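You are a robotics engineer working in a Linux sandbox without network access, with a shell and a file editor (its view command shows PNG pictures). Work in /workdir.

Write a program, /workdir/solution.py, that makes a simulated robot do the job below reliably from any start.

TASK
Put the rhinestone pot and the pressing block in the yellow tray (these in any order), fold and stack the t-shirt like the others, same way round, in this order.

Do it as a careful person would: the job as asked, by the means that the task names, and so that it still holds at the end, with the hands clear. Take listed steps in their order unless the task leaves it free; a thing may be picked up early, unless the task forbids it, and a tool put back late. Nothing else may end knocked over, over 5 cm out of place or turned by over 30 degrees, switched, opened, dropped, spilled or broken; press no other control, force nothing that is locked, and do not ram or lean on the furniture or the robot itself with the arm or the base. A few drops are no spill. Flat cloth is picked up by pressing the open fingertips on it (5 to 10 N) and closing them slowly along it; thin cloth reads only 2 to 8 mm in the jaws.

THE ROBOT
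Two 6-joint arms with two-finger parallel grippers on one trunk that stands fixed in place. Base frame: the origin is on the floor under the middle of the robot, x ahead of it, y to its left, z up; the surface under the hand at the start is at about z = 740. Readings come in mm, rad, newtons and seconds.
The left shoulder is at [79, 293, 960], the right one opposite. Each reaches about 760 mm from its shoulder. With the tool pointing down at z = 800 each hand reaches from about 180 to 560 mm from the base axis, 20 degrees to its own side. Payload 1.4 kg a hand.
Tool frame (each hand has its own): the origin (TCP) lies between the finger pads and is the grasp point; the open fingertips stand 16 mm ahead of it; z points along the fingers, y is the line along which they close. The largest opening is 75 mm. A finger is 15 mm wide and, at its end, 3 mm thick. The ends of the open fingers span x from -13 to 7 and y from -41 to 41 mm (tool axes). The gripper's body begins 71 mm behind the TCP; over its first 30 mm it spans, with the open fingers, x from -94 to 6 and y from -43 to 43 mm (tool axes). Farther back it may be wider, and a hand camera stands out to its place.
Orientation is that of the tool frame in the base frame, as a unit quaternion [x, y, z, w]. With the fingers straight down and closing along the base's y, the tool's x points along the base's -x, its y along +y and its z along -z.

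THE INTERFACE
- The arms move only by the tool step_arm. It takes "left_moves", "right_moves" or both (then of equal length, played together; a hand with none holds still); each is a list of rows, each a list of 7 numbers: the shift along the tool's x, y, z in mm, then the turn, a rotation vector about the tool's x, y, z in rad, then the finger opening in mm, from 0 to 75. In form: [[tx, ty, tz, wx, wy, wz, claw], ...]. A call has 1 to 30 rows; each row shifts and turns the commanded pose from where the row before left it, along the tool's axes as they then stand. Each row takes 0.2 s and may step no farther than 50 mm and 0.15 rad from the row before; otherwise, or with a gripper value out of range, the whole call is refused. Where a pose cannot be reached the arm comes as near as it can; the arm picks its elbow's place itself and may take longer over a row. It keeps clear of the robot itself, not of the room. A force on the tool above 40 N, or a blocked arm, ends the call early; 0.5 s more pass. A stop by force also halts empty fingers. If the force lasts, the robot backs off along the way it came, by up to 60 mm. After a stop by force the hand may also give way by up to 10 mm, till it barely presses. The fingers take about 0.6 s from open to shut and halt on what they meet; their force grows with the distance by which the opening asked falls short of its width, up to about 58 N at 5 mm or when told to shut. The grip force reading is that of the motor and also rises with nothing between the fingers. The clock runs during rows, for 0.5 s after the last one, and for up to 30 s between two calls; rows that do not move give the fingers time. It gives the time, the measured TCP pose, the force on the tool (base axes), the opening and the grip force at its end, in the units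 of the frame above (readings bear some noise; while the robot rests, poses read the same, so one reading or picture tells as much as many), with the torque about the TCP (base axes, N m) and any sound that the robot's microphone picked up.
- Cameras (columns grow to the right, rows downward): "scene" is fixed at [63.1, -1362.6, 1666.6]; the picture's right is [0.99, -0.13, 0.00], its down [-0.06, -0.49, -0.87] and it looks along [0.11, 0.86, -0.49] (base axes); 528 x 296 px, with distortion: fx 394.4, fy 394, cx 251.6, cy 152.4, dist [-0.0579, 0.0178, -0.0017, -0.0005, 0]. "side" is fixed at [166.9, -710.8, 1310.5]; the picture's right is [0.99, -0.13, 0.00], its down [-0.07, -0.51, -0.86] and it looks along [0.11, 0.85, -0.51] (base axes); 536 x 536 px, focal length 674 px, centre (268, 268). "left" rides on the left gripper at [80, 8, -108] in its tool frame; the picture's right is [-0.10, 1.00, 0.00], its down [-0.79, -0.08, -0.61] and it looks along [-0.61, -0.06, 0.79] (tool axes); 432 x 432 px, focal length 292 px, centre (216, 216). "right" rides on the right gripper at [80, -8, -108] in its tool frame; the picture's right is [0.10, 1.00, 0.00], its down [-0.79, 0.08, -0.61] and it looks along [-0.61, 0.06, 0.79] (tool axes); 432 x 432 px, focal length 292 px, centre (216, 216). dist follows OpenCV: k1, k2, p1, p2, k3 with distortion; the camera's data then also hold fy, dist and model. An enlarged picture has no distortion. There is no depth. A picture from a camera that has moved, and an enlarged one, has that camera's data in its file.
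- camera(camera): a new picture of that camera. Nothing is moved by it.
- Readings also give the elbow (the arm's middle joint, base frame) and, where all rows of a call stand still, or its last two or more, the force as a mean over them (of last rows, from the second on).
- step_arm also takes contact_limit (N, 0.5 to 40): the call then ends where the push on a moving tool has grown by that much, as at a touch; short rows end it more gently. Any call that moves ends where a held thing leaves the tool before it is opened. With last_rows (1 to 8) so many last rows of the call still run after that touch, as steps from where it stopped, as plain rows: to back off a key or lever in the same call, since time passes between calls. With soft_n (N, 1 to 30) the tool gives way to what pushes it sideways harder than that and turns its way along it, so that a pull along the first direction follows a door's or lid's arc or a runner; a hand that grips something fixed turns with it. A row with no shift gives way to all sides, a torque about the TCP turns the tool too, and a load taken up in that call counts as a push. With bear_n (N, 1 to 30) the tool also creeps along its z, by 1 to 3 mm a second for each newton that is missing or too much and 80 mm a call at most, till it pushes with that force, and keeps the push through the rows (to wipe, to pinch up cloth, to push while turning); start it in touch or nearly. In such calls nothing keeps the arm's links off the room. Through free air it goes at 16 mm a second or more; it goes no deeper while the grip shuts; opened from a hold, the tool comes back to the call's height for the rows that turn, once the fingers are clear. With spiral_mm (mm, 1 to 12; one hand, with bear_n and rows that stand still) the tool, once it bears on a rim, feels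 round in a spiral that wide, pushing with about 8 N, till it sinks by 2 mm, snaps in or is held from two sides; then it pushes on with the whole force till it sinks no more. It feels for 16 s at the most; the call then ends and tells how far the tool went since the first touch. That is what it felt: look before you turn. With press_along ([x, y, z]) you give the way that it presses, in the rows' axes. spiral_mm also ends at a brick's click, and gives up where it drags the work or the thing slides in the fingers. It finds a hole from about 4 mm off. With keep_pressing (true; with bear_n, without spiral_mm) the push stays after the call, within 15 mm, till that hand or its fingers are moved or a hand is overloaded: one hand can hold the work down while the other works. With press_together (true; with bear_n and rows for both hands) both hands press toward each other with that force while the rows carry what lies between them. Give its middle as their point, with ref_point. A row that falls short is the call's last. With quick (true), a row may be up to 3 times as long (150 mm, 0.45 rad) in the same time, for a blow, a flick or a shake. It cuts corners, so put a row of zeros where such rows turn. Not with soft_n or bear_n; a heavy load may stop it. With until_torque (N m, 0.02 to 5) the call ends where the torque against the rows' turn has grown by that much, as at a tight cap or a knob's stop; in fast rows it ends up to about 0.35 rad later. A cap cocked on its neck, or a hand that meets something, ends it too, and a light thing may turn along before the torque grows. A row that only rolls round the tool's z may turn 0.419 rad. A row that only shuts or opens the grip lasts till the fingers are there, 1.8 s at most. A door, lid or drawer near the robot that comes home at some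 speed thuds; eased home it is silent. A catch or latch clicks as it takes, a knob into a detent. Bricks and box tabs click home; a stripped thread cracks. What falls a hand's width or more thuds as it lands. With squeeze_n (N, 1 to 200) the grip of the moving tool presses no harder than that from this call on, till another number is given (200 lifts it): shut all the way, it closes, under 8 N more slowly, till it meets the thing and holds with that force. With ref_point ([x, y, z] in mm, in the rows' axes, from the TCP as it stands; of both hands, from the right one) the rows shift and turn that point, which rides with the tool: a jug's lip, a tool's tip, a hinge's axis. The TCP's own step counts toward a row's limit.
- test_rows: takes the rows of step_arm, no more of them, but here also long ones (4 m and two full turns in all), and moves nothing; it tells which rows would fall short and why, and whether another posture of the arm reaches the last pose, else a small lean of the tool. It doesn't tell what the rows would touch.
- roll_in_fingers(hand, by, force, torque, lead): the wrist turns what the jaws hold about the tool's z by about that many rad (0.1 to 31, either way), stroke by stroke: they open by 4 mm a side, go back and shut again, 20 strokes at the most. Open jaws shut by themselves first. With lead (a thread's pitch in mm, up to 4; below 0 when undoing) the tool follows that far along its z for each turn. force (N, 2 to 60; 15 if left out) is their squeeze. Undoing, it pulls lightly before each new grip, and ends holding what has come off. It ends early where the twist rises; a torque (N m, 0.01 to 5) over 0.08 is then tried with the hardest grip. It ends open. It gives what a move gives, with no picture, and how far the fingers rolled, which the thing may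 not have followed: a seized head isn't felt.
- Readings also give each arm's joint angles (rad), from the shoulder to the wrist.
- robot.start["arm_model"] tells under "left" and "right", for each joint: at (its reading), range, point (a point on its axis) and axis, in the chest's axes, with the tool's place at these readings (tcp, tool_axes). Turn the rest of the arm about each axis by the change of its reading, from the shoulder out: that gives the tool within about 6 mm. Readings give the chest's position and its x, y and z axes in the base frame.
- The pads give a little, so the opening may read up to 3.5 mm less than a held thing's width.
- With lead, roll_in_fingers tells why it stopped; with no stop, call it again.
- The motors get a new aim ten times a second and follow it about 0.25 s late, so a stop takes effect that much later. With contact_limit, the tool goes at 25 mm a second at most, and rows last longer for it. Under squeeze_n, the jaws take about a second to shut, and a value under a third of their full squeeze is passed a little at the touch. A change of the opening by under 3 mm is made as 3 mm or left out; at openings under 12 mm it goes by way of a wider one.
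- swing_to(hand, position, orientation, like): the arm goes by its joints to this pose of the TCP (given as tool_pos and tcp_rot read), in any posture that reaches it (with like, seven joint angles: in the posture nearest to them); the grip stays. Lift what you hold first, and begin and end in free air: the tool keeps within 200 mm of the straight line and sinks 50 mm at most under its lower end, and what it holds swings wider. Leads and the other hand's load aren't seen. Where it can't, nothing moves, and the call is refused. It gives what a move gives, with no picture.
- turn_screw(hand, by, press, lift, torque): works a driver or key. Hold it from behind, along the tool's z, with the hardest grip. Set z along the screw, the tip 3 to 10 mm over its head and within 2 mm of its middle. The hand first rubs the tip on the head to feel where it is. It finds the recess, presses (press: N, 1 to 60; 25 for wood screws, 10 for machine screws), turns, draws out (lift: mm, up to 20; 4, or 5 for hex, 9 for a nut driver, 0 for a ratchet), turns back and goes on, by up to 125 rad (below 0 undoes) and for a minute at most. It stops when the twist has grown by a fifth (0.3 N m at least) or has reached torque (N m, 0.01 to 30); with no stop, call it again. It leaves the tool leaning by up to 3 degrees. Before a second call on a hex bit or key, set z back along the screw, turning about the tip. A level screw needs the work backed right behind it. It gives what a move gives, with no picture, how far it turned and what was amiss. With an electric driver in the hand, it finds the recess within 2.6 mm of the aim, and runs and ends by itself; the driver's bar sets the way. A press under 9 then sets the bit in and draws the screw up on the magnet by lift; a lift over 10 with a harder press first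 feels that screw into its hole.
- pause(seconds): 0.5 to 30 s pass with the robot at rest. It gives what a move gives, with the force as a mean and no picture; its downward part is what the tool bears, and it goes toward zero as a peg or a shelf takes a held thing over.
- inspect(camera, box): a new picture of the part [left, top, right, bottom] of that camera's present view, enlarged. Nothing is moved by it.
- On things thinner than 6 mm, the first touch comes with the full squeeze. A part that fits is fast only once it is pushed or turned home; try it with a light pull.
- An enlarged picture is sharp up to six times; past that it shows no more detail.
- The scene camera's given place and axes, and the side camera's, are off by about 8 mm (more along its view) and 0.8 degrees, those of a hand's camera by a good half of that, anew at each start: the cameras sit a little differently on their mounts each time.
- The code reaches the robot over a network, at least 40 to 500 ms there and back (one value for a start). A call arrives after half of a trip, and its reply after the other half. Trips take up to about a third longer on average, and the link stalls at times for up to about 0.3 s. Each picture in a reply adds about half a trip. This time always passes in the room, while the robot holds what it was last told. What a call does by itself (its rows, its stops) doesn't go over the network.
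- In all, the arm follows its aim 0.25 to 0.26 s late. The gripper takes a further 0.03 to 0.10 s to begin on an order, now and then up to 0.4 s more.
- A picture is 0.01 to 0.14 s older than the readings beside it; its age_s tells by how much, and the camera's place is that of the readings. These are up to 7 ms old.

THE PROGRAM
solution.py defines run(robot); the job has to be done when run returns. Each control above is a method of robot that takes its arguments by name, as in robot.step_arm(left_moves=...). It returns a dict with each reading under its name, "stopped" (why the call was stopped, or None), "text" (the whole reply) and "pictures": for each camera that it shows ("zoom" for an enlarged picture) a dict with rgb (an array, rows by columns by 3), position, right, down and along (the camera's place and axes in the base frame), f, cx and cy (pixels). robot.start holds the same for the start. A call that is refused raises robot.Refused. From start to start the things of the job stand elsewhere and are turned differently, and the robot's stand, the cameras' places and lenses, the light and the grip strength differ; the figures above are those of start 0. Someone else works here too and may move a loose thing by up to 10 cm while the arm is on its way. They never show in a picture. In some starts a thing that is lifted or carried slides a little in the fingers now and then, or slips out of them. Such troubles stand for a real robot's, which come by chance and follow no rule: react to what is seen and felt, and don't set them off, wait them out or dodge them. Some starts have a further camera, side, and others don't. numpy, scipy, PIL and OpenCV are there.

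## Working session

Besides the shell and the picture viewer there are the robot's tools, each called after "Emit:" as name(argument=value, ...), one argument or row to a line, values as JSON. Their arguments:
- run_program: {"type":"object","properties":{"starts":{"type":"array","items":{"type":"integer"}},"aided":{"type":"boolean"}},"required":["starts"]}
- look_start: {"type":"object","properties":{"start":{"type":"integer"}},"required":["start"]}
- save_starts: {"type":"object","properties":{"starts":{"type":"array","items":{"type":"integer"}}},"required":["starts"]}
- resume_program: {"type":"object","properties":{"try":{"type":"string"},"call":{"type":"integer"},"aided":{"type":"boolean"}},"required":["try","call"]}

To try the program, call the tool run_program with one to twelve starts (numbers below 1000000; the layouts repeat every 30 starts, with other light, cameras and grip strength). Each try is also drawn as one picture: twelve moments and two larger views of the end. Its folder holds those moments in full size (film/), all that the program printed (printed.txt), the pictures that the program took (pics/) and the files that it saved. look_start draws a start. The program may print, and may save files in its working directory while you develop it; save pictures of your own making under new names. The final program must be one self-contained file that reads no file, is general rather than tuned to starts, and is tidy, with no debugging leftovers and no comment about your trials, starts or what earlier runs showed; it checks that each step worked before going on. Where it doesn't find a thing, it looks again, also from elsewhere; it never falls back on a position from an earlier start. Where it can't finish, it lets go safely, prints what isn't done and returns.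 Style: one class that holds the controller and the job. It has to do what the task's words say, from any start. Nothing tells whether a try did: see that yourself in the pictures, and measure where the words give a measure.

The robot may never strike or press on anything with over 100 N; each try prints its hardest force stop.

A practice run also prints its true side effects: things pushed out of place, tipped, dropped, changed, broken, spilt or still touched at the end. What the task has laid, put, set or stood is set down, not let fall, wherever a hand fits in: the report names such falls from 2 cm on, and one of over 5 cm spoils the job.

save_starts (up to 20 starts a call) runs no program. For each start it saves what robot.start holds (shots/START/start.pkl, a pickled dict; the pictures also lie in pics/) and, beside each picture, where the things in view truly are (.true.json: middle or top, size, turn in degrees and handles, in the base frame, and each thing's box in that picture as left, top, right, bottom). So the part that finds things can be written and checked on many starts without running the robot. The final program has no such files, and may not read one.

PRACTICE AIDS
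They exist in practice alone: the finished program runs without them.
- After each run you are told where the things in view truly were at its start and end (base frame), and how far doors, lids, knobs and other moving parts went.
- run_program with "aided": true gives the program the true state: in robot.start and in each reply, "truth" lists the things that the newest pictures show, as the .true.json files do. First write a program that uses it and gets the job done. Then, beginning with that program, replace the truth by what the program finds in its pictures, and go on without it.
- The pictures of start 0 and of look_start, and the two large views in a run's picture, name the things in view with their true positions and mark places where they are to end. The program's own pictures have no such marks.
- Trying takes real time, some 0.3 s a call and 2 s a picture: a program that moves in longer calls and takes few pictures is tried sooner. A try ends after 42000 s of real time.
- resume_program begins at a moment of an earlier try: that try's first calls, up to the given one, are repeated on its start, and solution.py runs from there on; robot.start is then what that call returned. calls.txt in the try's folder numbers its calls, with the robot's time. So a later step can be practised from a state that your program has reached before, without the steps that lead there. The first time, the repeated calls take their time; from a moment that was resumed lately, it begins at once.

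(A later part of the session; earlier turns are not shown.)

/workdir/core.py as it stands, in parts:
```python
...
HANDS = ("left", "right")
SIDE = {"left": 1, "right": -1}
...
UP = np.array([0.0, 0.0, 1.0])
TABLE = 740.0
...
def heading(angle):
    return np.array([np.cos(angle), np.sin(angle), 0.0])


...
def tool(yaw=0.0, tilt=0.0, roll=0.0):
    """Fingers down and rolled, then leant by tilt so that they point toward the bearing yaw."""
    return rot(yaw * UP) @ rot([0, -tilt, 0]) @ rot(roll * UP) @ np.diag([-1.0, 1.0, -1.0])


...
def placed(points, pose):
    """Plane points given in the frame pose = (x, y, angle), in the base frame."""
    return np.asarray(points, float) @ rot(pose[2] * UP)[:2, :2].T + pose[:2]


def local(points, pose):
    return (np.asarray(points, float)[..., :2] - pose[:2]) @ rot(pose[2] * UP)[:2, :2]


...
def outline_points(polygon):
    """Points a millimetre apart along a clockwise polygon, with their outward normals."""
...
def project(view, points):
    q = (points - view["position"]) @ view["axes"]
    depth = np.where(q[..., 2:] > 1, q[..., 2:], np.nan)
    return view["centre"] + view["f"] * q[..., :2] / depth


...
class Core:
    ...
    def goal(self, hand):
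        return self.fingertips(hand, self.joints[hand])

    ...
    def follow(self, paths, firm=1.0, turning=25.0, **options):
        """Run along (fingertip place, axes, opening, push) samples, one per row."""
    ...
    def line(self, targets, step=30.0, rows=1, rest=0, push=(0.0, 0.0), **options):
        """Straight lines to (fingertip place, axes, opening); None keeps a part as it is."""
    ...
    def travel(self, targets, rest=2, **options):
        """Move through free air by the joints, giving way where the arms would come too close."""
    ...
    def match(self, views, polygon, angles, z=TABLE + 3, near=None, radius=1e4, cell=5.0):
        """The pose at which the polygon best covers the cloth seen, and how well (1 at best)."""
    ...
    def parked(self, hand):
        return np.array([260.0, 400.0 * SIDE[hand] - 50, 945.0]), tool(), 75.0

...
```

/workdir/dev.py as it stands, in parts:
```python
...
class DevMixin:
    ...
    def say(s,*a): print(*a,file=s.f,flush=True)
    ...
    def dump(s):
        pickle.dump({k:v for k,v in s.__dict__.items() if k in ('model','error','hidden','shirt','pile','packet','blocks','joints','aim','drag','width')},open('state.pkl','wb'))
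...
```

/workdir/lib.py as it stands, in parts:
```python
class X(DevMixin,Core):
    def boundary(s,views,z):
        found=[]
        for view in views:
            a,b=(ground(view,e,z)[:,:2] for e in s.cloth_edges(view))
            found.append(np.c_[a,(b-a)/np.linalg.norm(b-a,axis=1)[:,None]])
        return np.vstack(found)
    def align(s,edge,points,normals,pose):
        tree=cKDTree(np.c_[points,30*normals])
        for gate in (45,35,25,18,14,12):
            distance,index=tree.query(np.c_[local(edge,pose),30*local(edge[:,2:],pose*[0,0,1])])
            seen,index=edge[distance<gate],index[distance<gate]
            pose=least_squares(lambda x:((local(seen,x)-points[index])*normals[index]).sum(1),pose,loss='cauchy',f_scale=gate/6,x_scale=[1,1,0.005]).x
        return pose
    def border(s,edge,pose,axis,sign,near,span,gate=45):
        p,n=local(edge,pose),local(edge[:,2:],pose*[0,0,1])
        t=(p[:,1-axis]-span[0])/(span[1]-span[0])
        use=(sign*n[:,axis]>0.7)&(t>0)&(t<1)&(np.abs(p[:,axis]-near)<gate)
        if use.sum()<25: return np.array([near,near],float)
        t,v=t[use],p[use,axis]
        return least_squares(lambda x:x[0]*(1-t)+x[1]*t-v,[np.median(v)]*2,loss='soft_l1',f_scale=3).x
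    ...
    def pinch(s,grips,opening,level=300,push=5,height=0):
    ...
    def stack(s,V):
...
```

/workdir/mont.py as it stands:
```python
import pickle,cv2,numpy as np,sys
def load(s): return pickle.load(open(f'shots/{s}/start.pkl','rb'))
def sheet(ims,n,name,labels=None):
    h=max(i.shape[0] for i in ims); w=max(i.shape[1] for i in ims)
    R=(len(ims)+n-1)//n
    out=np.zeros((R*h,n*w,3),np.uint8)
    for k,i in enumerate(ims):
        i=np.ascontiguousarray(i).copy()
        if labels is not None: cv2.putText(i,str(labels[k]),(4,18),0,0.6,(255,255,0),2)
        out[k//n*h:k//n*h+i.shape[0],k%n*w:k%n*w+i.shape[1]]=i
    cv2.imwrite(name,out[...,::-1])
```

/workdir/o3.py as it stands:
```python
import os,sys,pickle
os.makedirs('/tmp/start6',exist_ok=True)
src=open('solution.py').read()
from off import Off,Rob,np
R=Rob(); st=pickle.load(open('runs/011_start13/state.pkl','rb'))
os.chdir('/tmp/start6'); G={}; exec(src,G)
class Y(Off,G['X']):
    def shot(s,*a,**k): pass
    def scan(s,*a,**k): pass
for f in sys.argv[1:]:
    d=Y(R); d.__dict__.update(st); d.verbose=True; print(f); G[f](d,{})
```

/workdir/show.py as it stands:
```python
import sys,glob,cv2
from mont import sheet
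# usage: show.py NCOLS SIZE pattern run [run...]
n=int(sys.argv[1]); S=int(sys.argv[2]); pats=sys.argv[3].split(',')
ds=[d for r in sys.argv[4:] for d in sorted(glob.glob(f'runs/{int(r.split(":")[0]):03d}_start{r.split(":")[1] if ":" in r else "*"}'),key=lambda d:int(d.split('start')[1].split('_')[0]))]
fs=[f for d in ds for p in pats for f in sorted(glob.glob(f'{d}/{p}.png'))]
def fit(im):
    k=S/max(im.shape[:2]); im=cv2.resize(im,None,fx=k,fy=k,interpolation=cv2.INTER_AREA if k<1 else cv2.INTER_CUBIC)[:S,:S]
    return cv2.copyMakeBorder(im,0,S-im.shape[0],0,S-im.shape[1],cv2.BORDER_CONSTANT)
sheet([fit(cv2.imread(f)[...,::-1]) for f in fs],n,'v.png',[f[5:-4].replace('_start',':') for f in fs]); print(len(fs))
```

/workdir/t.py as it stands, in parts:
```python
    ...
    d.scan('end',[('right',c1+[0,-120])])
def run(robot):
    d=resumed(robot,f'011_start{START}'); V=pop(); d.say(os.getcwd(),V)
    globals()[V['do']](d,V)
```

Emit:
resume_program(
  try="011_start13",
  call=78,
)

```text
start 13: the program ran to its end; ended at 249 s after 20 calls; force stops 0; side effects: none; picture: runs/013_start13/film.png
truly, at the start (base frame, mm): rhinestone pot middle [338.0, 358.0, 756.0], turned -160.0 degrees; yellow tray top [537.0, 268.0, 744.0], turned -90.0 degrees; pressing block middle [410.0, 357.0, 753.0], turned 80.0 degrees; teal t-shirt middle [493.0, -70.0, 742.0], its own corners (two of the hem, then the upper outer ends) [[262.0, -237.0, 742.0], [262.0, 96.0, 742.0], [608.0, 182.0, 743.0], [608.0, -322.0, 743.0]], the middle of its top edge [696.0, -70.0, 742.0], 100% lying open; yellow tray middle [537.0, 268.0, 752.0], turned -90.0 degrees
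truly, at the end (base frame, mm): rhinestone pot middle [338.0, 358.0, 756.0], turned -160.0 degrees; yellow tray top [537.0, 268.0, 744.0], turned -90.0 degrees; pressing block middle [410.0, 357.0, 753.0], turned 80.0 degrees; teal t-shirt middle [473.0, -289.0, 761.0], its own corners (two of the hem, then the upper outer ends) [[620.0, -255.0, 742.0], [537.0, -329.0, 748.0], [507.0, -312.0, 745.0], [516.0, -278.0, 745.0]], the middle of its top edge [560.0, -291.0, 746.0], 23% lying open; yellow tray middle [537.0, 268.0, 752.0], turned -90.0 degrees; folded teal t-shirt middle [502.0, -451.0, 771.0], turned -100.0 degrees; folded teal t-shirt middle [510.0, -465.0, 750.0], turned -103.0 degrees
```

Emit:
resume_program(
  try="011_start13",
  call=78,
)

```text
start 13: the program ran to its end; ended at 259 s after 26 calls; force stops 0; side effects: none; picture: runs/014_start13/film.png
truly, at the start (base frame, mm): rhinestone pot middle [338.0, 358.0, 756.0], turned -160.0 degrees; yellow tray top [537.0, 268.0, 744.0], turned -90.0 degrees; pressing block middle [410.0, 357.0, 753.0], turned 80.0 degrees; teal t-shirt middle [493.0, -70.0, 742.0], its own corners (two of the hem, then the upper outer ends) [[262.0, -237.0, 742.0], [262.0, 96.0, 742.0], [608.0, 182.0, 743.0], [608.0, -322.0, 743.0]], the middle of its top edge [696.0, -70.0, 742.0], 100% lying open; yellow tray middle [537.0, 268.0, 752.0], turned -90.0 degrees
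truly, at the end (base frame, mm): rhinestone pot middle [338.0, 358.0, 756.0], turned -160.0 degrees; yellow tray top [537.0, 268.0, 744.0], turned -90.0 degrees; pressing block middle [410.0, 357.0, 753.0], turned 80.0 degrees; teal t-shirt middle [418.0, -77.0, 755.0], its own corners (two of the hem, then the upper outer ends) [[359.0, 14.0, 757.0], [487.0, 10.0, 743.0], [423.0, -6.0, 746.0], [434.0, -28.0, 746.0]], the middle of its top edge [406.0, 35.0, 743.0], 28% lying open; yellow tray middle [537.0, 268.0, 752.0], turned -90.0 degrees
```

```bash
cd /workdir && grep -hE "pinch|FAULT|TEXT" runs/01[34]_start13/log.txt | cut -c1-150; python3 show.py 6 300 's*,t*' 13 14
```

```text
[6s c206.7] pinch l p[423  36 804] err[-5  4 -4] ypr[-11  45 -10] F[-0.8  0.1  0.5] w49.8 g0.0 
[6s c206.7] pinch r p[561  21 801] err[-8 -2 -4] ypr[19 31 12] F[-2.4 -1  -0.4] w50.0 g0.2 
[12s c208.5] pinch l p[426  33 760] err[-2  0  0] ypr[-10  46 -11] F[0.1 0.2 1.3] w49.8 g0.0 
[12s c208.5] pinch r p[567  24 760] err[-2  1  2] ypr[19 32 13] F[0.2 0.1 1.7] w50.0 g0.0 
[33s c210.5] pinch l p[426  32 752] err[-2 -0  2] ypr[-10  47 -11] F[-2   0.9  8.3] w49.8 g0.1 
[33s c210.5] pinch r p[566  23 751] err[-4  1  3] ypr[20 32 13] F[-1.6  0   8 ] w50.0 g0.0 
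[123s c217.9] pinch l p[428  28 752] err[ 1 -5  3] ypr[-10  47 -13] F[0.2 0  7.1] w6.0 g9.4 
[123s c217.9] pinch r p[568  23 752] err[-2  1  4] ypr[19 32 13] F[-3.5 -1.3  7.7] w8.5 g16.1 
[6s c207.8] pinch l p[412  26 802] err[-5  3 -1] ypr[ 84  -2 -14] F[-2.2  1   0 ] w49.8 g0.0 
[6s c207.8] pinch r p[ 402 -108  805] err[-5 -2 -0] ypr[85  2 34] F[-0.2  0.6  0.8] w50.0 g0.2 
[12s c209.7] pinch l p[415  24 756] err[-1  0  1] ypr[ 86  -1 -15] F[0.1 0.3 0.9] w49.8 g0.0 
[12s c209.7] pinch r p[ 405 -105  759] err[-3  1  1] ypr[86  2 35] F[0  0.2 2.1] w50.0 g0.0 
[31s c211.7] pinch l p[414  24 745] err[-2  1  1] ypr[ 86  -1 -15] F[-1.2  0.6  7.1] w49.8 g0.1 
[31s c211.7] pinch r p[ 405 -106  751] err[-3  1  4] ypr[87  2 35] F[-1   0   8.6] w50.0 g0.0 
[116s c219.1] pinch l p[420  21 745] err[ 4 -2  1] ypr[ 86   0 -16] F[0.1 0.7 6.9] w8.0 g15.8 
[116s c219.1] pinch r p[ 413 -103  752] err[6 4 4] ypr[87  4 36] F[-0.5 -0.1  7.9] w7.0 g28.9 
   FAULT 6 [array([512.,  48., 980.]), array([451., -67., 980.])]
   FAULT 7 [array([512.,  53., 980.]), array([441., -57., 980.])]
   FAULT 24 [array([485., -97., 801.]), array([354., -97., 801.])]
   FAULT 23 [array([ 485., -126.,  774.]), array([ 355., -126.,  774.])]
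11
```

View /workdir/v.png

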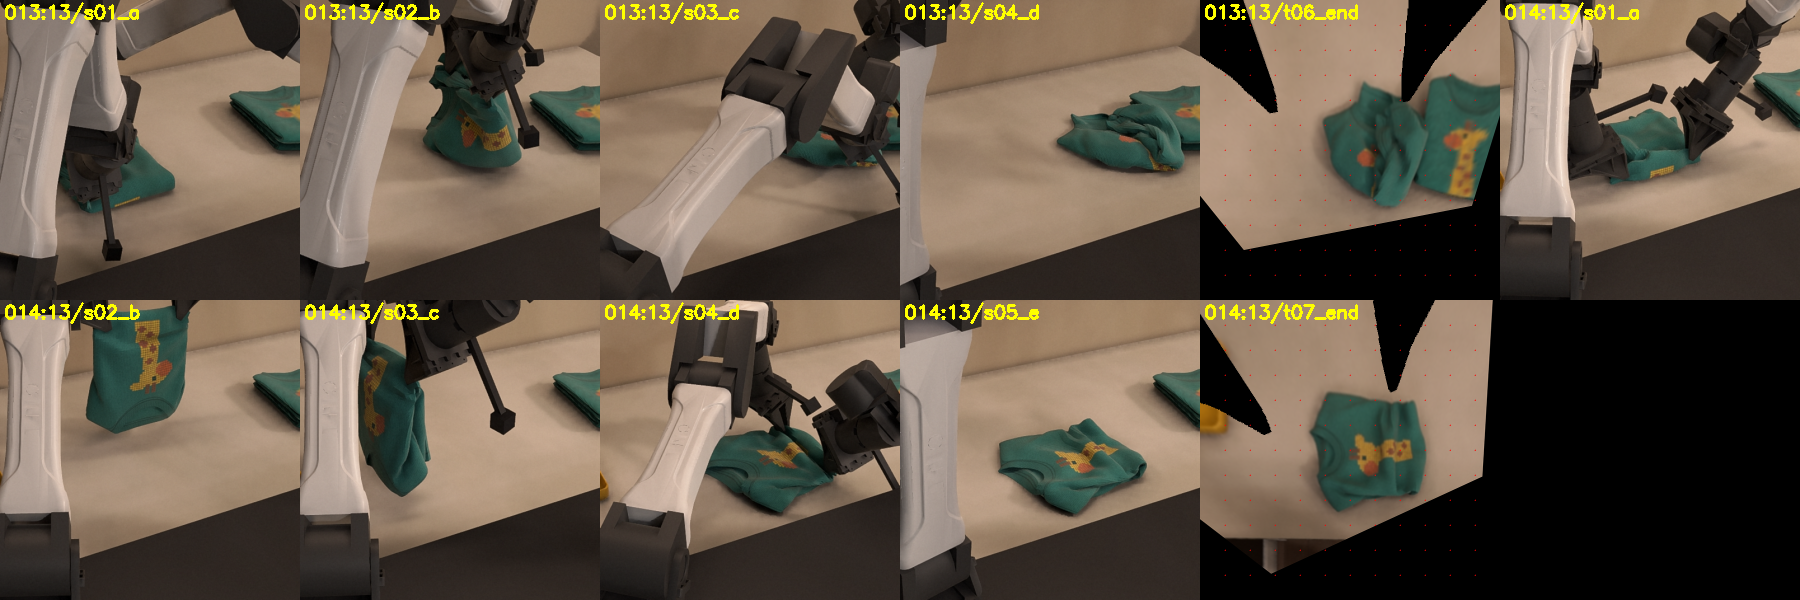

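```bash
cd /workdir && python3 - <<'E'
import cv2,pickle,numpy as np
a=cv2.imread('runs/014_start13/t07_end.png')[120:480,150:510]; b=cv2.imread('runs/014_start13/s05_e.png'); print(b.shape)
h=b.shape[0]; b=b[int(h*.3):int(h*.8),int(h*.25):int(h*.9)]
c=cv2.imread('runs/011_start13/t19_two.png')[80:570,150:450]
r=lambda i:cv2.resize(i,None,fx=540/i.shape[0],fy=540/i.shape[0],interpolation=cv2.INTER_CUBIC)[:540]
cv2.imwrite('v.png',np.hstack([r(a),r(b),r(c)]))
E
grep -E " turn | leave " runs/014_start13/log.txt | cut -c1-120 | tail -14
```

```text
(536, 536, 3)
[244s c231.7] turn l p[483  90 971] err[-3 -0 -9] ypr[11 10 -6] F[ 2.9 -0.5  0.6] w7.5 g12.9 
[244s c231.7] turn r p[352  84 978] err[-2 -6 -2] ypr[14 55 22] F[ 1.5  1.7 -0.3] w6.5 g26.2 
[348s c242.8] leave r p[ 351 -140  762] err[-0 -1  2] ypr[ 7 52  0] F[ 0.2 -0.6  0.3] w30.5 g0.1 
[348s c242.8] leave l p[ 487 -142  765] err[-0 -3  4] ypr[ 17  11 -24] F[ 0  -0.2  0.2] w29.5 g0.0 
[364s c244.9] leave r p[ 330 -136  830] err[10  3  7] ypr[31 39 21] F[-1.2 -0.5 -0.4] w30.5 g0.0 
[364s c244.9] leave l p[ 479 -125  827] err[-1 -3 -9] ypr[ 17  10 -23] F[ 2.3 -1.6 -0.1] w29.5 g0.1 
[369s c248.5] leave r p[ 261 -451  943] err[ 1 -1 -2] ypr[0 1 0] F[-0.1  0.5 -1.1] w75.0 g0.1 
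[371s c252.6] leave l p[262 348 945] err[ 2 -2 -0] ypr[2 0 0] F[-0.1  0.1  0.8] w75.0 g0.0 
```

View /workdir/v.png

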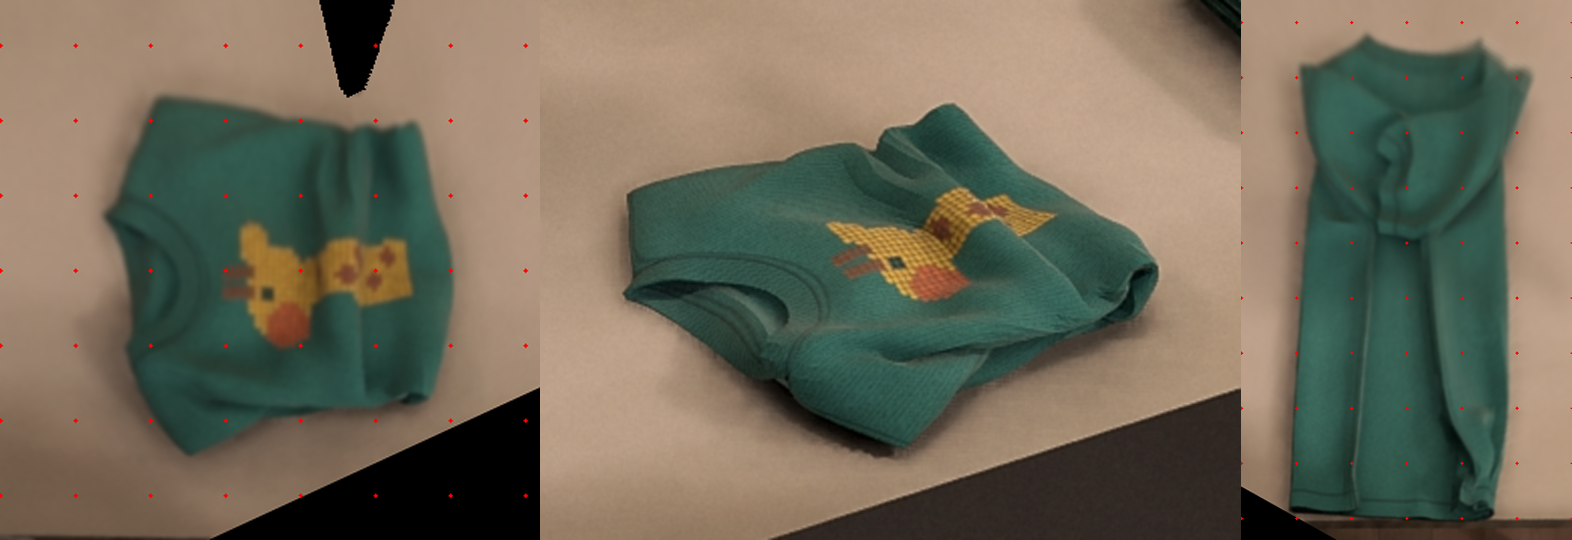

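```bash
cd /workdir && python3 - <<'E'
s=open('t.py').read()
new='''
def spin(d,V):
    h='right'; th=d.packet[2]; L=V.get('L',205); c0=placed([L/2,0],d.packet); c1=np.array([440.,-40]); push=V.get('push',4); at=c1; w=75.
    a0=th+rad(V.get('a0',115)); R=tool(a0); turn=-np.pi-th
    d.travel({h:(np.r_[c0,TABLE+80],R,w)},rest=0)
    d.line({h:(np.r_[c0,TABLE+25],R,None)},step=20,rest=1)
    d.line({h:(np.r_[c0,TABLE+V.get('z',8)],R,None)},rows=4,rest=2,push=(0,push)); d.shot('a',at=at,r=260)
    for k in range(2):
        ts=(np.arange(1,15)+14*k)/28
        d.follow({h:[(np.r_[c0+(c1-c0)*t,TABLE+V.get('z',8)],tool(a0+turn*t),w,push) for t in ts]}); d.shot('bc'[k],at=at,r=260)
    d.line({h:(d.goal(h)[0]+70*UP,None,None)},step=15)
    edge=d.boundary(d.scan('spun',[('right',c1)]),TABLE+10)
    pose=np.r_[c1,0.]
    left,right=(d.border(edge,pose,1,k,92*k,(-90,90)) for k in (1,-1)); near,far=(d.border(edge,pose,0,k,L/2*k,(-80,80)) for k in (-1,1))
    d.say('left',left.round(),'right',right.round(),'near',near.round(),'far',far.round())
    c=(left+right)/2; d.packet=np.r_[placed([far.mean()-L,c.mean()],pose),(c[1]-c[0])/180]; d.dump()
    if V.get('then'): curtain(d,V)
def curtain(d,V):
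    th=d.packet[2]; opening=V.get('open',60); L=V.get('L',205); v=V.get('v',68); at=placed([100,0],d.packet)
    d.pinch({h:(placed([opening/2-3,SIDE[h]*v],d.packet),tool(th-SIDE[h]*np.pi/2,rad(30))) for h in HANDS},opening)
    d.shot('d',at=at,r=260); R={h:d.goal(h)[1] for h in HANDS}
    def go(u,z,**o): d.line({h:(np.r_[placed([u,SIDE[h]*v],d.packet),TABLE+z],R[h],None) for h in HANDS},**o)
    go(55,100); go(110,185); go(110,L+25); go(-20,L+25,rest=1); d.shot('e',at=at,r=260)
    go(-5,L-15,step=20); go(110,125,step=20); d.shot('f',at=at,r=260); go(L+10,25,step=20,rest=1); d.shot('g',at=at,r=260)
    d.line({h:(None,None,30.0) for h in HANDS})
    d.line({h:(d.goal(h)[0]+25*UP+15*heading(th)-45*d.goal(h)[1][:,2],None,None) for h in HANDS},step=25)
    for h in HANDS: d.travel({h:d.parked(h)},rest=0)
    d.shot('h',at=at,r=260); d.scan('end',[('right',at)])
def run(robot):'''
s=s.replace('def run(robot):',new[1:])
open('t.py','w').write(s)
E
cat core.py dev.py lib.py t.py > solution.py; sed -i 's/    def scan(s,\*a,\*\*k): pass/    def scan(s,*a,**k): pass\n    def boundary(s,*a): return np.zeros((0,4))\n    def dump(s): pass/; s/G\[f\](d,{})/G[f](d,dict(then=1))/' o3.py; python3 o3.py spin; printf 'do="spin",then=1\n' > queue.txt
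```

```text
spin
   right [497. -47. 820.] [111   0   0] [ 0.6   1.14  0.65  1.33  1.55 -1.37]
   right [497. -47. 765.] [111   0   0] [ 0.6   1.18  0.79  1.15  1.55 -1.37]
   right [497. -47. 748.] [111   0   0] [ 0.6   1.2   0.81  1.11  1.55 -1.37]
   right [469. -44. 748.] [23  0  0] [0.55 1.28 0.65 1.19 1.55 0.11]
   right [440. -40. 748.] [-65   0   0] [0.51 0.93 1.35 0.84 1.55 1.61]
   right [440. -40. 818.] [-65   0   0] [0.51 0.82 1.26 1.04 1.55 1.61]
left [92. 92.] right [-92. -92.] near [-102. -102.] far [102. 102.]
   left [365.  28. 805.] [-90   0 -30] [ 0.6   0.48  1.94  0.4   1.12 -0.91]
   right [ 365. -108.  805.] [90  0 30] [ 0.42  0.37  2.08  0.44  1.08 -1.13]
   left [365.  28. 757.] [-90   0 -30] [ 0.6   0.59  1.99  0.24  1.12 -0.91]
   right [ 365. -108.  757.] [90  0 30] [ 0.42  0.5   2.14  0.25  1.08 -1.13]
   left [365.  28. 747.] [-90   0 -30] [ 0.6   0.62  1.99  0.2   1.12 -0.91]
   right [ 365. -108.  747.] [90  0 30] [ 0.42  0.53  2.14  0.22  1.08 -1.13]
   left [365.  28. 747.] [-90   0 -30] [ 0.6   0.62  1.99  0.2   1.12 -0.91]
   right [ 365. -108.  747.] [90  0 30] [ 0.42  0.53  2.14  0.22  1.08 -1.13]
   left [392.  28. 840.] [-90   0 -30] [ 0.56  0.49  1.75  0.59  1.11 -0.96]
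   right [ 392. -108.  840.] [90  0 30] [ 0.39  0.39  1.9   0.62  1.07 -1.17]
   left [447.  28. 925.] [-90   0 -30] [ 0.49  0.61  1.22  1.04  1.09 -1.03]
   right [ 447. -108.  925.] [90  0 30] [ 0.34  0.5   1.38  1.06  1.06 -1.22]
   left [447.  28. 970.] [-90   0 -30] [ 0.49  0.63  1.    1.23  1.09 -1.03]
   right [ 447. -108.  970.] [90  0 30] [ 0.34  0.5   1.19  1.24  1.06 -1.22]
   left [318.  28. 970.] [-90   0 -30] [ 0.68  0.15  1.69  0.95  1.15 -0.83]
   right [ 318. -108.  970.] [90  0 30] [ 0.48  0.    1.82  1.03  1.09 -1.06]
   left [333.  28. 930.] [-90   0 -30] [ 0.66  0.21  1.77  0.81  1.14 -0.86]
   right [ 333. -108.  930.] [90  0 30] [ 0.46  0.07  1.91  0.89  1.09 -1.09]
   left [447.  28. 865.] [-90   0 -30] [ 0.49  0.64  1.41  0.81  1.09 -1.03]
   right [ 447. -108.  865.] [90  0 30] [ 0.34  0.54  1.56  0.84  1.06 -1.22]
   left [552.  28. 765.] [-90   0 -30] [ 0.4   1.25  0.69  0.97  1.07 -1.13]
   right [ 552. -108.  765.] [90  0 30] [ 0.27  1.11  0.96  0.91  1.05 -1.3 ]
   left [552.  28. 765.] [-90   0 -30] [ 0.4   1.25  0.69  0.97  1.07 -1.13]
   right [ 552. -108.  765.] [90  0 30] [ 0.27  1.11  0.96  0.91  1.05 -1.3 ]
   left [567.  51. 829.] [-89   2 -31] [ 0.35  1.26  0.4   1.24  1.06 -1.18]
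   right [ 568. -130.  829.] [90  0 30] [ 0.22  1.13  0.66  1.21  1.04 -1.35]
   left [260. 350. 945.] [0 0 0] [-0.22 -0.1   2.    1.23  1.54 -0.24]
   right [ 260. -450.  945.] [0 0 0] [-0.56  0.05  1.85  1.22  1.55 -0.6 ]
```

Emit:
resume_program(
  try="011_start13",
  call=78,
)

```text
start 13: the program ran to its end; ended at 283 s after 38 calls; force stops 0; side effects: none; picture: runs/015_start13/film.png
truly, at the start (base frame, mm): rhinestone pot middle [338.0, 358.0, 756.0], turned -160.0 degrees; yellow tray top [537.0, 268.0, 744.0], turned -90.0 degrees; pressing block middle [410.0, 357.0, 753.0], turned 80.0 degrees; teal t-shirt middle [493.0, -70.0, 742.0], its own corners (two of the hem, then the upper outer ends) [[262.0, -237.0, 742.0], [262.0, 96.0, 742.0], [608.0, 182.0, 743.0], [608.0, -322.0, 743.0]], the middle of its top edge [696.0, -70.0, 742.0], 100% lying open; yellow tray middle [537.0, 268.0, 752.0], turned -90.0 degrees
truly, at the end (base frame, mm): rhinestone pot middle [338.0, 358.0, 756.0], turned -160.0 degrees; yellow tray top [537.0, 268.0, 744.0], turned -90.0 degrees; pressing block middle [410.0, 357.0, 753.0], turned 80.0 degrees; teal t-shirt middle [476.0, -8.0, 759.0], its own corners (two of the hem, then the upper outer ends) [[457.0, -108.0, 744.0], [569.0, -47.0, 757.0], [458.0, 19.0, 784.0], [419.0, 25.0, 794.0]], the middle of its top edge [441.0, 89.0, 747.0], 27% lying open; yellow tray middle [537.0, 268.0, 752.0], turned -90.0 degrees
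```

```bash
cd /workdir && grep -hE "spin|pinch|FAULT|TEXT|^left" runs/015_start13/log.txt | cut -c1-150; python3 show.py 5 360 's*,t*' 15
```

```text
/workdir/runs/015_start13 {'do': 'spin', 'then': 1}
[5s c207.1] spin r p[496 -46 821] err[-1  2  1] ypr[109   1   0] F[-3  -1.7  0.1] w75.0 g0.1 
[10s c209.0] spin r p[495 -46 768] err[-2  1  3] ypr[111   0   0] F[-1  -0.3  0.7] w75.0 g0.2 
[29s c211.2] spin r p[493 -47 750] err[-4  1  2] ypr[111  -1   0] F[-0.4  0.3  5.7] w75.0 g0.1 
[95s c216.5] spin r p[463 -47 750] err[-6 -4  2] ypr[24 -2 -1] F[2.5 0.2 7.1] w75.0 g0.0 
[154s c221.3] spin r p[434 -34 750] err[-6  6  2] ypr[-62  -1   2] F[0.3 1  6.6] w75.0 g0.1 
[187s c224.1] spin r p[437 -36 812] err[-3  4 -6] ypr[-65  -1   1] F[-0.3  0.5 -0.3] w75.0 g0.1 
left [ 69. 115.] right [-137.  -69.] near [ -90. -123.] far [140.  98.]
[194s c234.6] pinch l p[354  33 803] err[-5  5 -2] ypr[-72   9 -28] F[ 0  -0.3  0.3] w59.8 g0.0 
[194s c234.6] pinch r p[ 397 -105  805] err[-4 -3  0] ypr[106 -10  28] F[ 0.2 -0.1 -0.2] w60.0 g0.0 
[201s c236.4] pinch l p[355  30 756] err[-4  2 -1] ypr[-72   9 -28] F[0.5 0.3 1.4] w59.8 g0.2 
[201s c236.4] pinch r p[ 401 -101  760] err[0 1 3] ypr[108 -10  29] F[0.2 0.6 1.4] w60.0 g0.1 
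[219s c238.4] pinch l p[350  35 744] err[-9  7 -3] ypr[-72   8 -27] F[-1.6  0.9 11.2] w59.8 g0.1 
[219s c238.4] pinch r p[ 401 -101  753] err[-0  1  6] ypr[108 -10  29] F[-0.8 -0.8  8.7] w60.0 g0.1 
[303s c245.8] pinch l p[351  33 744] err[-8  5 -3] ypr[-72   9 -27] F[-1.2  2.2 11.6] w2.0 g18.6 
[303s c245.8] pinch r p[412 -95 753] err[11  7  6] ypr[108  -8  30] F[ 0.1 -0   9 ] w6.2 g29.9 
10
```

View /workdir/v.png

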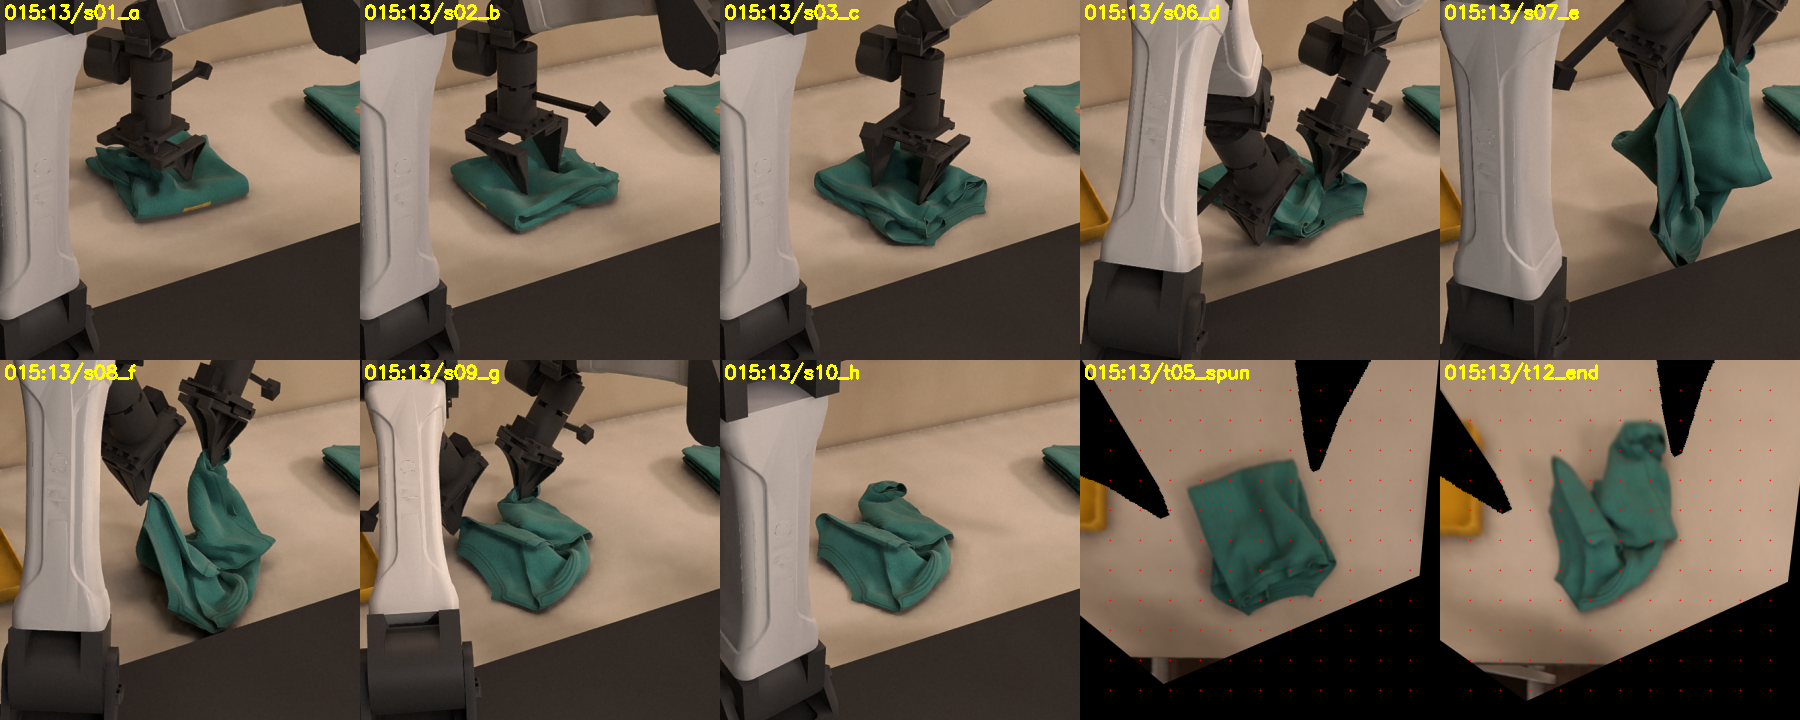

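```bash
cd /workdir && cat > a1.py <<'E'
import pickle,glob,numpy as np,cv2
from core import *
from mont import sheet
ims=[];labs=[]
for st in (0,1,3,7,10,19):
    d=f'runs/011_start{st}'; S=pickle.load(open(d+'/state.pkl','rb'))
    v=pickle.load(open(d+'/v11_right.pkl','rb')); ims.append(v['rgb']); labs.append(f'{st}')
for st in (0,1,3,7,10,19):
    d=f'runs/011_start{st}'
    v=pickle.load(open(d+'/v01_left.pkl','rb')); ims.append(v['rgb']); labs.append(f'{st}')
sheet([cv2.resize(i,(300,300),interpolation=cv2.INTER_AREA) for i in ims],6,'v.png',labs)
print(v['truth'])
E
python3 a1.py
```

```text
[{'name': 'rhinestone pot', 'centre': [405.0, 402.0, 756.0], 'size': [42.0, 42.0, 33.0], 'yaw': -50.0, 'tilt': 0, 'foot_top_z': [740.0, 773.0]}, {'name': 'yellow tray', 'top': [487.0, 268.0, 744.0], 'size': [96.0, 156.0], 'yaw': -90.0}, {'name': 'pressing block', 'centre': [323.0, 227.0, 753.0], 'size': [75.0, 36.0, 26.0], 'yaw': -8.0, 'tilt': 0, 'foot_top_z': [740.0, 766.0]}, {'name': 'teal t-shirt', 'centre': [443.0, -70.0, 742.0], 'corners': [[558.0, 182.0, 743.0], [212.0, 96.0, 742.0], [212.0, -237.0, 742.0], [558.0, -322.0, 743.0]], 'top_z': 748.0, 'own_corners': [[212.0, -237.0, 742.0], [212.0, 96.0, 742.0], [558.0, 182.0, 743.0], [558.0, -322.0, 743.0]], 'lies_open': 1.0, 'neck': [646.0, -70.0, 742.0]}, {'name': 'yellow tray', 'centre': [487.0, 268.0, 752.0], 'size': [110.0, 170.0, 24.0], 'yaw': -90.0, 'tilt': 0, 'foot_top_z': [740.0, 764.0]}, {'name': 'folded teal t-shirt', 'centre': [491.0, -462.0, 771.0], 'size': [189.0, 229.0, 21.0], 'yaw': -79.0, 'tilt': 0, 'foot_top_z': [761.0, 782.0]}, {'name': 'folded teal t-shirt', 'centre': [504.0, -462.0, 750.0], 'size': [189.0, 229.0, 21.0], 'yaw': -82.0, 'tilt': 0, 'foot_top_z': [738.0, 762.0]}]
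```

View /workdir/v.png

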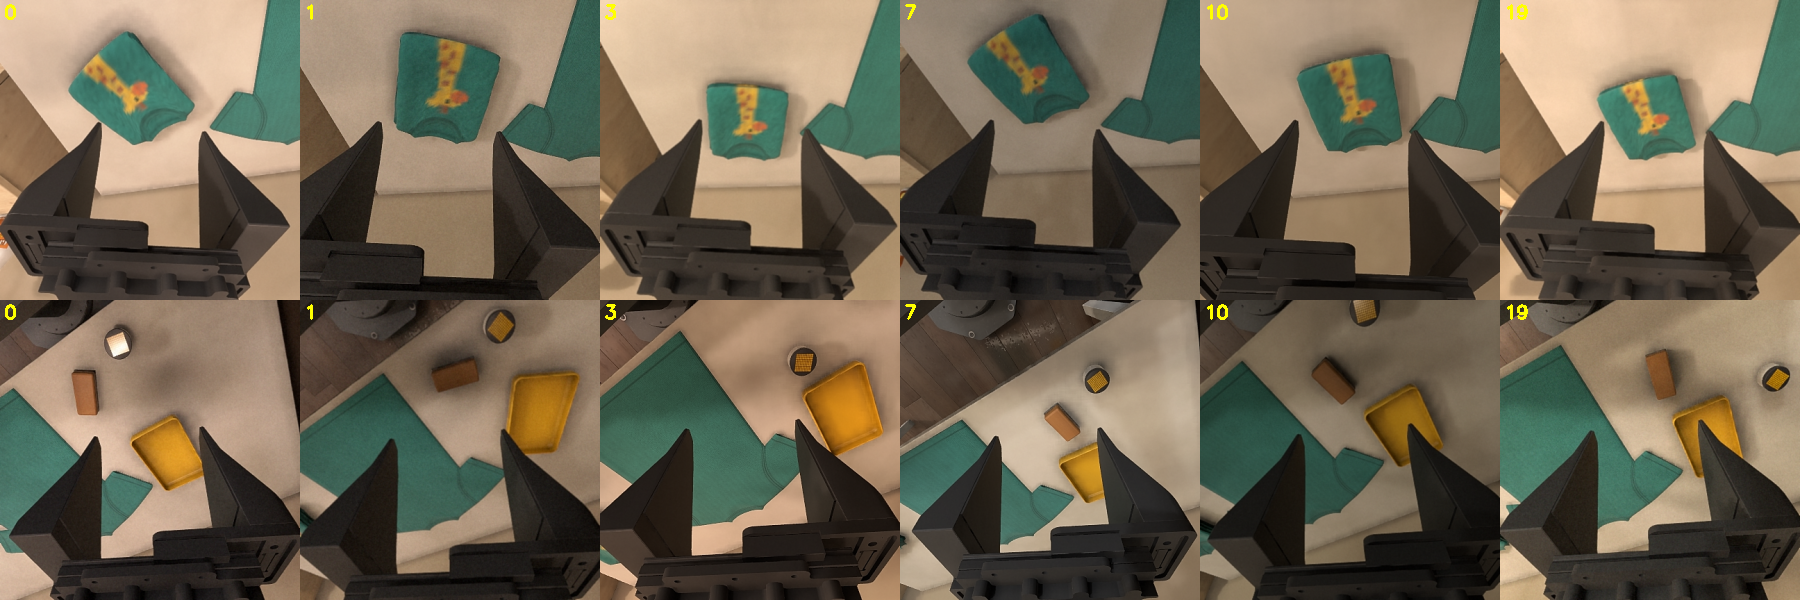

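```bash
cd /workdir && cat > a2.py <<'E'
import pickle,glob,numpy as np,cv2
np.set_printoptions(suppress=True,linewidth=200)
G={}; exec(open('core.py').read()+open('dev.py').read()+open('lib.py').read(),G); globals().update(G)
HALF=np.array([(-114.5,94.5),(91,94.5),(102.5,66),(114.5,54),(103.5,35),(98.5,15)])
FOLDED=np.vstack([HALF,HALF[::-1]*[1,-1]])
from mont import sheet
ims=[]
for d in sorted(glob.glob('runs/011_*')):
    s=X.__new__(X); s.__dict__.update(pickle.load(open(d+'/state.pkl','rb')))
    v=pickle.load(open(d+'/v11_right.pkl','rb')); v['rgb']=cv2.GaussianBlur(v['rgb'].astype(np.float32),(0,0),0.8)
    T=sorted([x for x in v['truth'] if x['name'].startswith('folded')],key=lambda x:-x['centre'][2])
    tp=[np.r_[t['centre'][:2],rad(t['yaw']+90)] for t in T]
    pose,score=s.match([v],FOLDED,rad(np.arange(-45,46,5)),z=778,near=tp[0][:2],radius=150)
    hi,lo=s.boundary([v],777),s.boundary([v],746)
    away=((hi[:,:2]-v['position'][:2])*hi[:,2:]).sum(1)>0
    edge=np.where(away[:,None],hi,lo)
    P,N=outline_points(FOLDED); fit=s.align(edge,P,N,pose)
    print(d[9:],round(score,2),'cam',local(v['position'],fit).round(),v['position'][2].round(),'fit-top',local(fit,tp[0]).round(),np.degrees(fit[2]-tp[0][2]).round(1),'low-top',local(tp[1],tp[0]).round(),np.degrees(tp[1][2]-tp[0][2]).round())
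    A,B=np.meshgrid(np.arange(150,-150,-1.),np.arange(150,-150,-1.),indexing='ij')
    W=placed(np.stack([A,B],-1),fit); px=project(v,np.concatenate([W,W[...,:1]*0+778],-1)).astype(np.float32)
    im=cv2.remap(v['rgb'],px,None,cv2.INTER_CUBIC).clip(0,255).astype(np.uint8)
    cv2.polylines(im,[(150-FOLDED[:,::-1]).round().astype(np.int32)],True,(255,0,0)); ims.append(im)
sheet(ims,6,'v.png',['']*12)
E
python3 a2.py
```

```text
start0 0.6 cam [-159.  197.] 1133.0 fit-top [  5. -13.] 0.9 low-top [  8. -10.] -3.0
start1 0.6 cam [-213.  -42.] 1122.0 fit-top [-13.  -8.] -4.2 low-top [10. -9.] -2.0
start10 0.57 cam [-235.   73.] 1120.0 fit-top [ 0. -9.] 3.2 low-top [14. -5.] -2.0
start13 0.56 cam [-250.  -33.] 1134.0 fit-top [-15.  -2.] -3.8 low-top [ 10. -12.] -3.0
start16 0.55 cam [-291.   -1.] 1137.0 fit-top [-10.  -2.] -3.1 low-top [ 11. -14.] -3.0
start19 0.54 cam [-274.   79.] 1135.0 fit-top [-14.  11.] -1.4 low-top [13. -2.] -3.0
start25 0.54 cam [-212.   43.] 1128.0 fit-top [-24. -17.] 1.5 low-top [ 10. -10.] -3.0Traceback (most recent call last):
  File "/workdir/a2.py", line 18, in <module>
    print(d[9:],round(score,2),'cam',local(v['position'],fit).round(),v['position'][2].round(),'fit-top',local(fit,tp[0]).round(),np.degrees(fit[2]-tp[0][2]).round(1),'low-top',local(tp[1],tp[0]).round(),np.degrees(tp[1][2]-tp[0][2]).round())
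                                                                                                                                                                                       ~~^^^
IndexError: list index out of range
```

View /workdir/v.png

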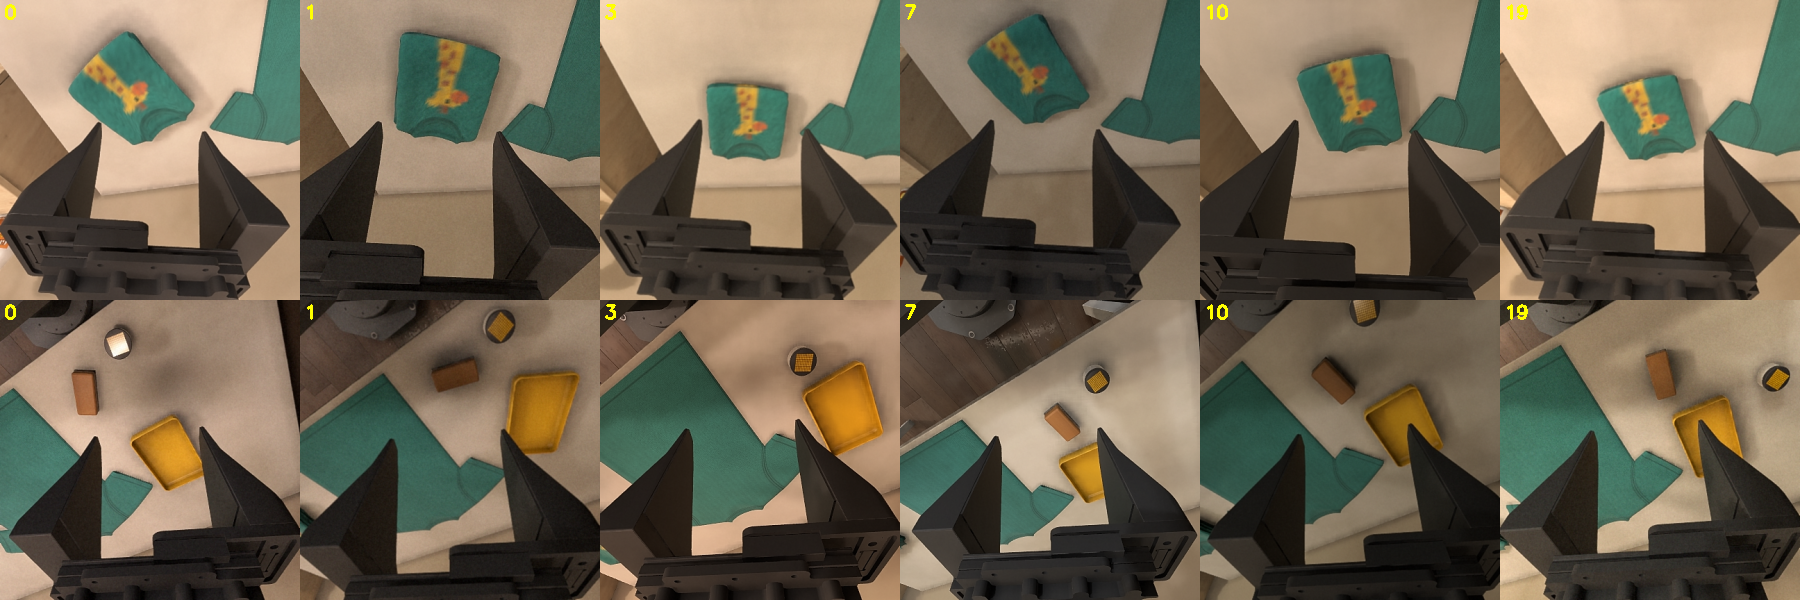

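```bash
cd /workdir && sed -i "s/tp\[1\]/tp[-1]/g" a2.py && sed -i "s/    A,B=np.meshgrid/    print('      shirt0',[x['own_corners'][:2] for x in v['truth'] if 'own_corners' in x][:1] and None) if 0 else None\n    A,B=np.meshgrid/" a2.py && python3 a2.py | tail -5; grep -hE "^shirt|TRUTH start" runs/011_start{25,13,19,0}/log.txt | cut -c1-110
```

```text
start26 0.52 cam [-148.   59.] 1130.0 fit-top [-3.  3.] -1.3 low-top [0. 0.] 0.0
start3 0.54 cam [-305.  -22.] 1137.0 fit-top [-4. 22.] -0.5 low-top [ 10. -13.] -3.0
start4 0.57 cam [-218.    9.] 1124.0 fit-top [-13.   5.] -2.6 low-top [ 11. -14.] -3.0
start6 0.54 cam [-191.  153.] 1129.0 fit-top [ -9. -11.] 2.3 low-top [10. -9.] -3.0
start7 0.59 cam [-198.  198.] 1132.0 fit-top [ -5. -21.] 0.4 low-top [11. -7.] -3.0
shirt [ 3.04261e+02 -1.72778e+02 -1.30000e-02] fit 0.47
  TRUTH start [543.0, -170.0, 742.0] [[312, -337, 742], [312, -4, 742], [658, 82, 743], [658, -422, 743]] [746
shirt [ 2.57115e+02 -6.98610e+01 -8.00000e-03] fit 0.7
  TRUTH start [493.0, -70.0, 742.0] [[262, -237, 742], [262, 96, 742], [608, 182, 743], [608, -322, 743]] [696
shirt [ 2.03397e+02 -6.88710e+01  2.10000e-02] fit 0.69
  TRUTH start [443.0, -70.0, 742.0] [[212, -237, 742], [212, 96, 742], [558, 182, 743], [558, -322, 743]] [646
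shirt [ 2.08512e+02 -1.68158e+02  1.00000e-02] fit 0.72
  TRUTH start [443.0, -170.0, 742.0] [[212, -337, 742], [212, -4, 742], [558, 82, 743], [558, -422, 743]] [646
```

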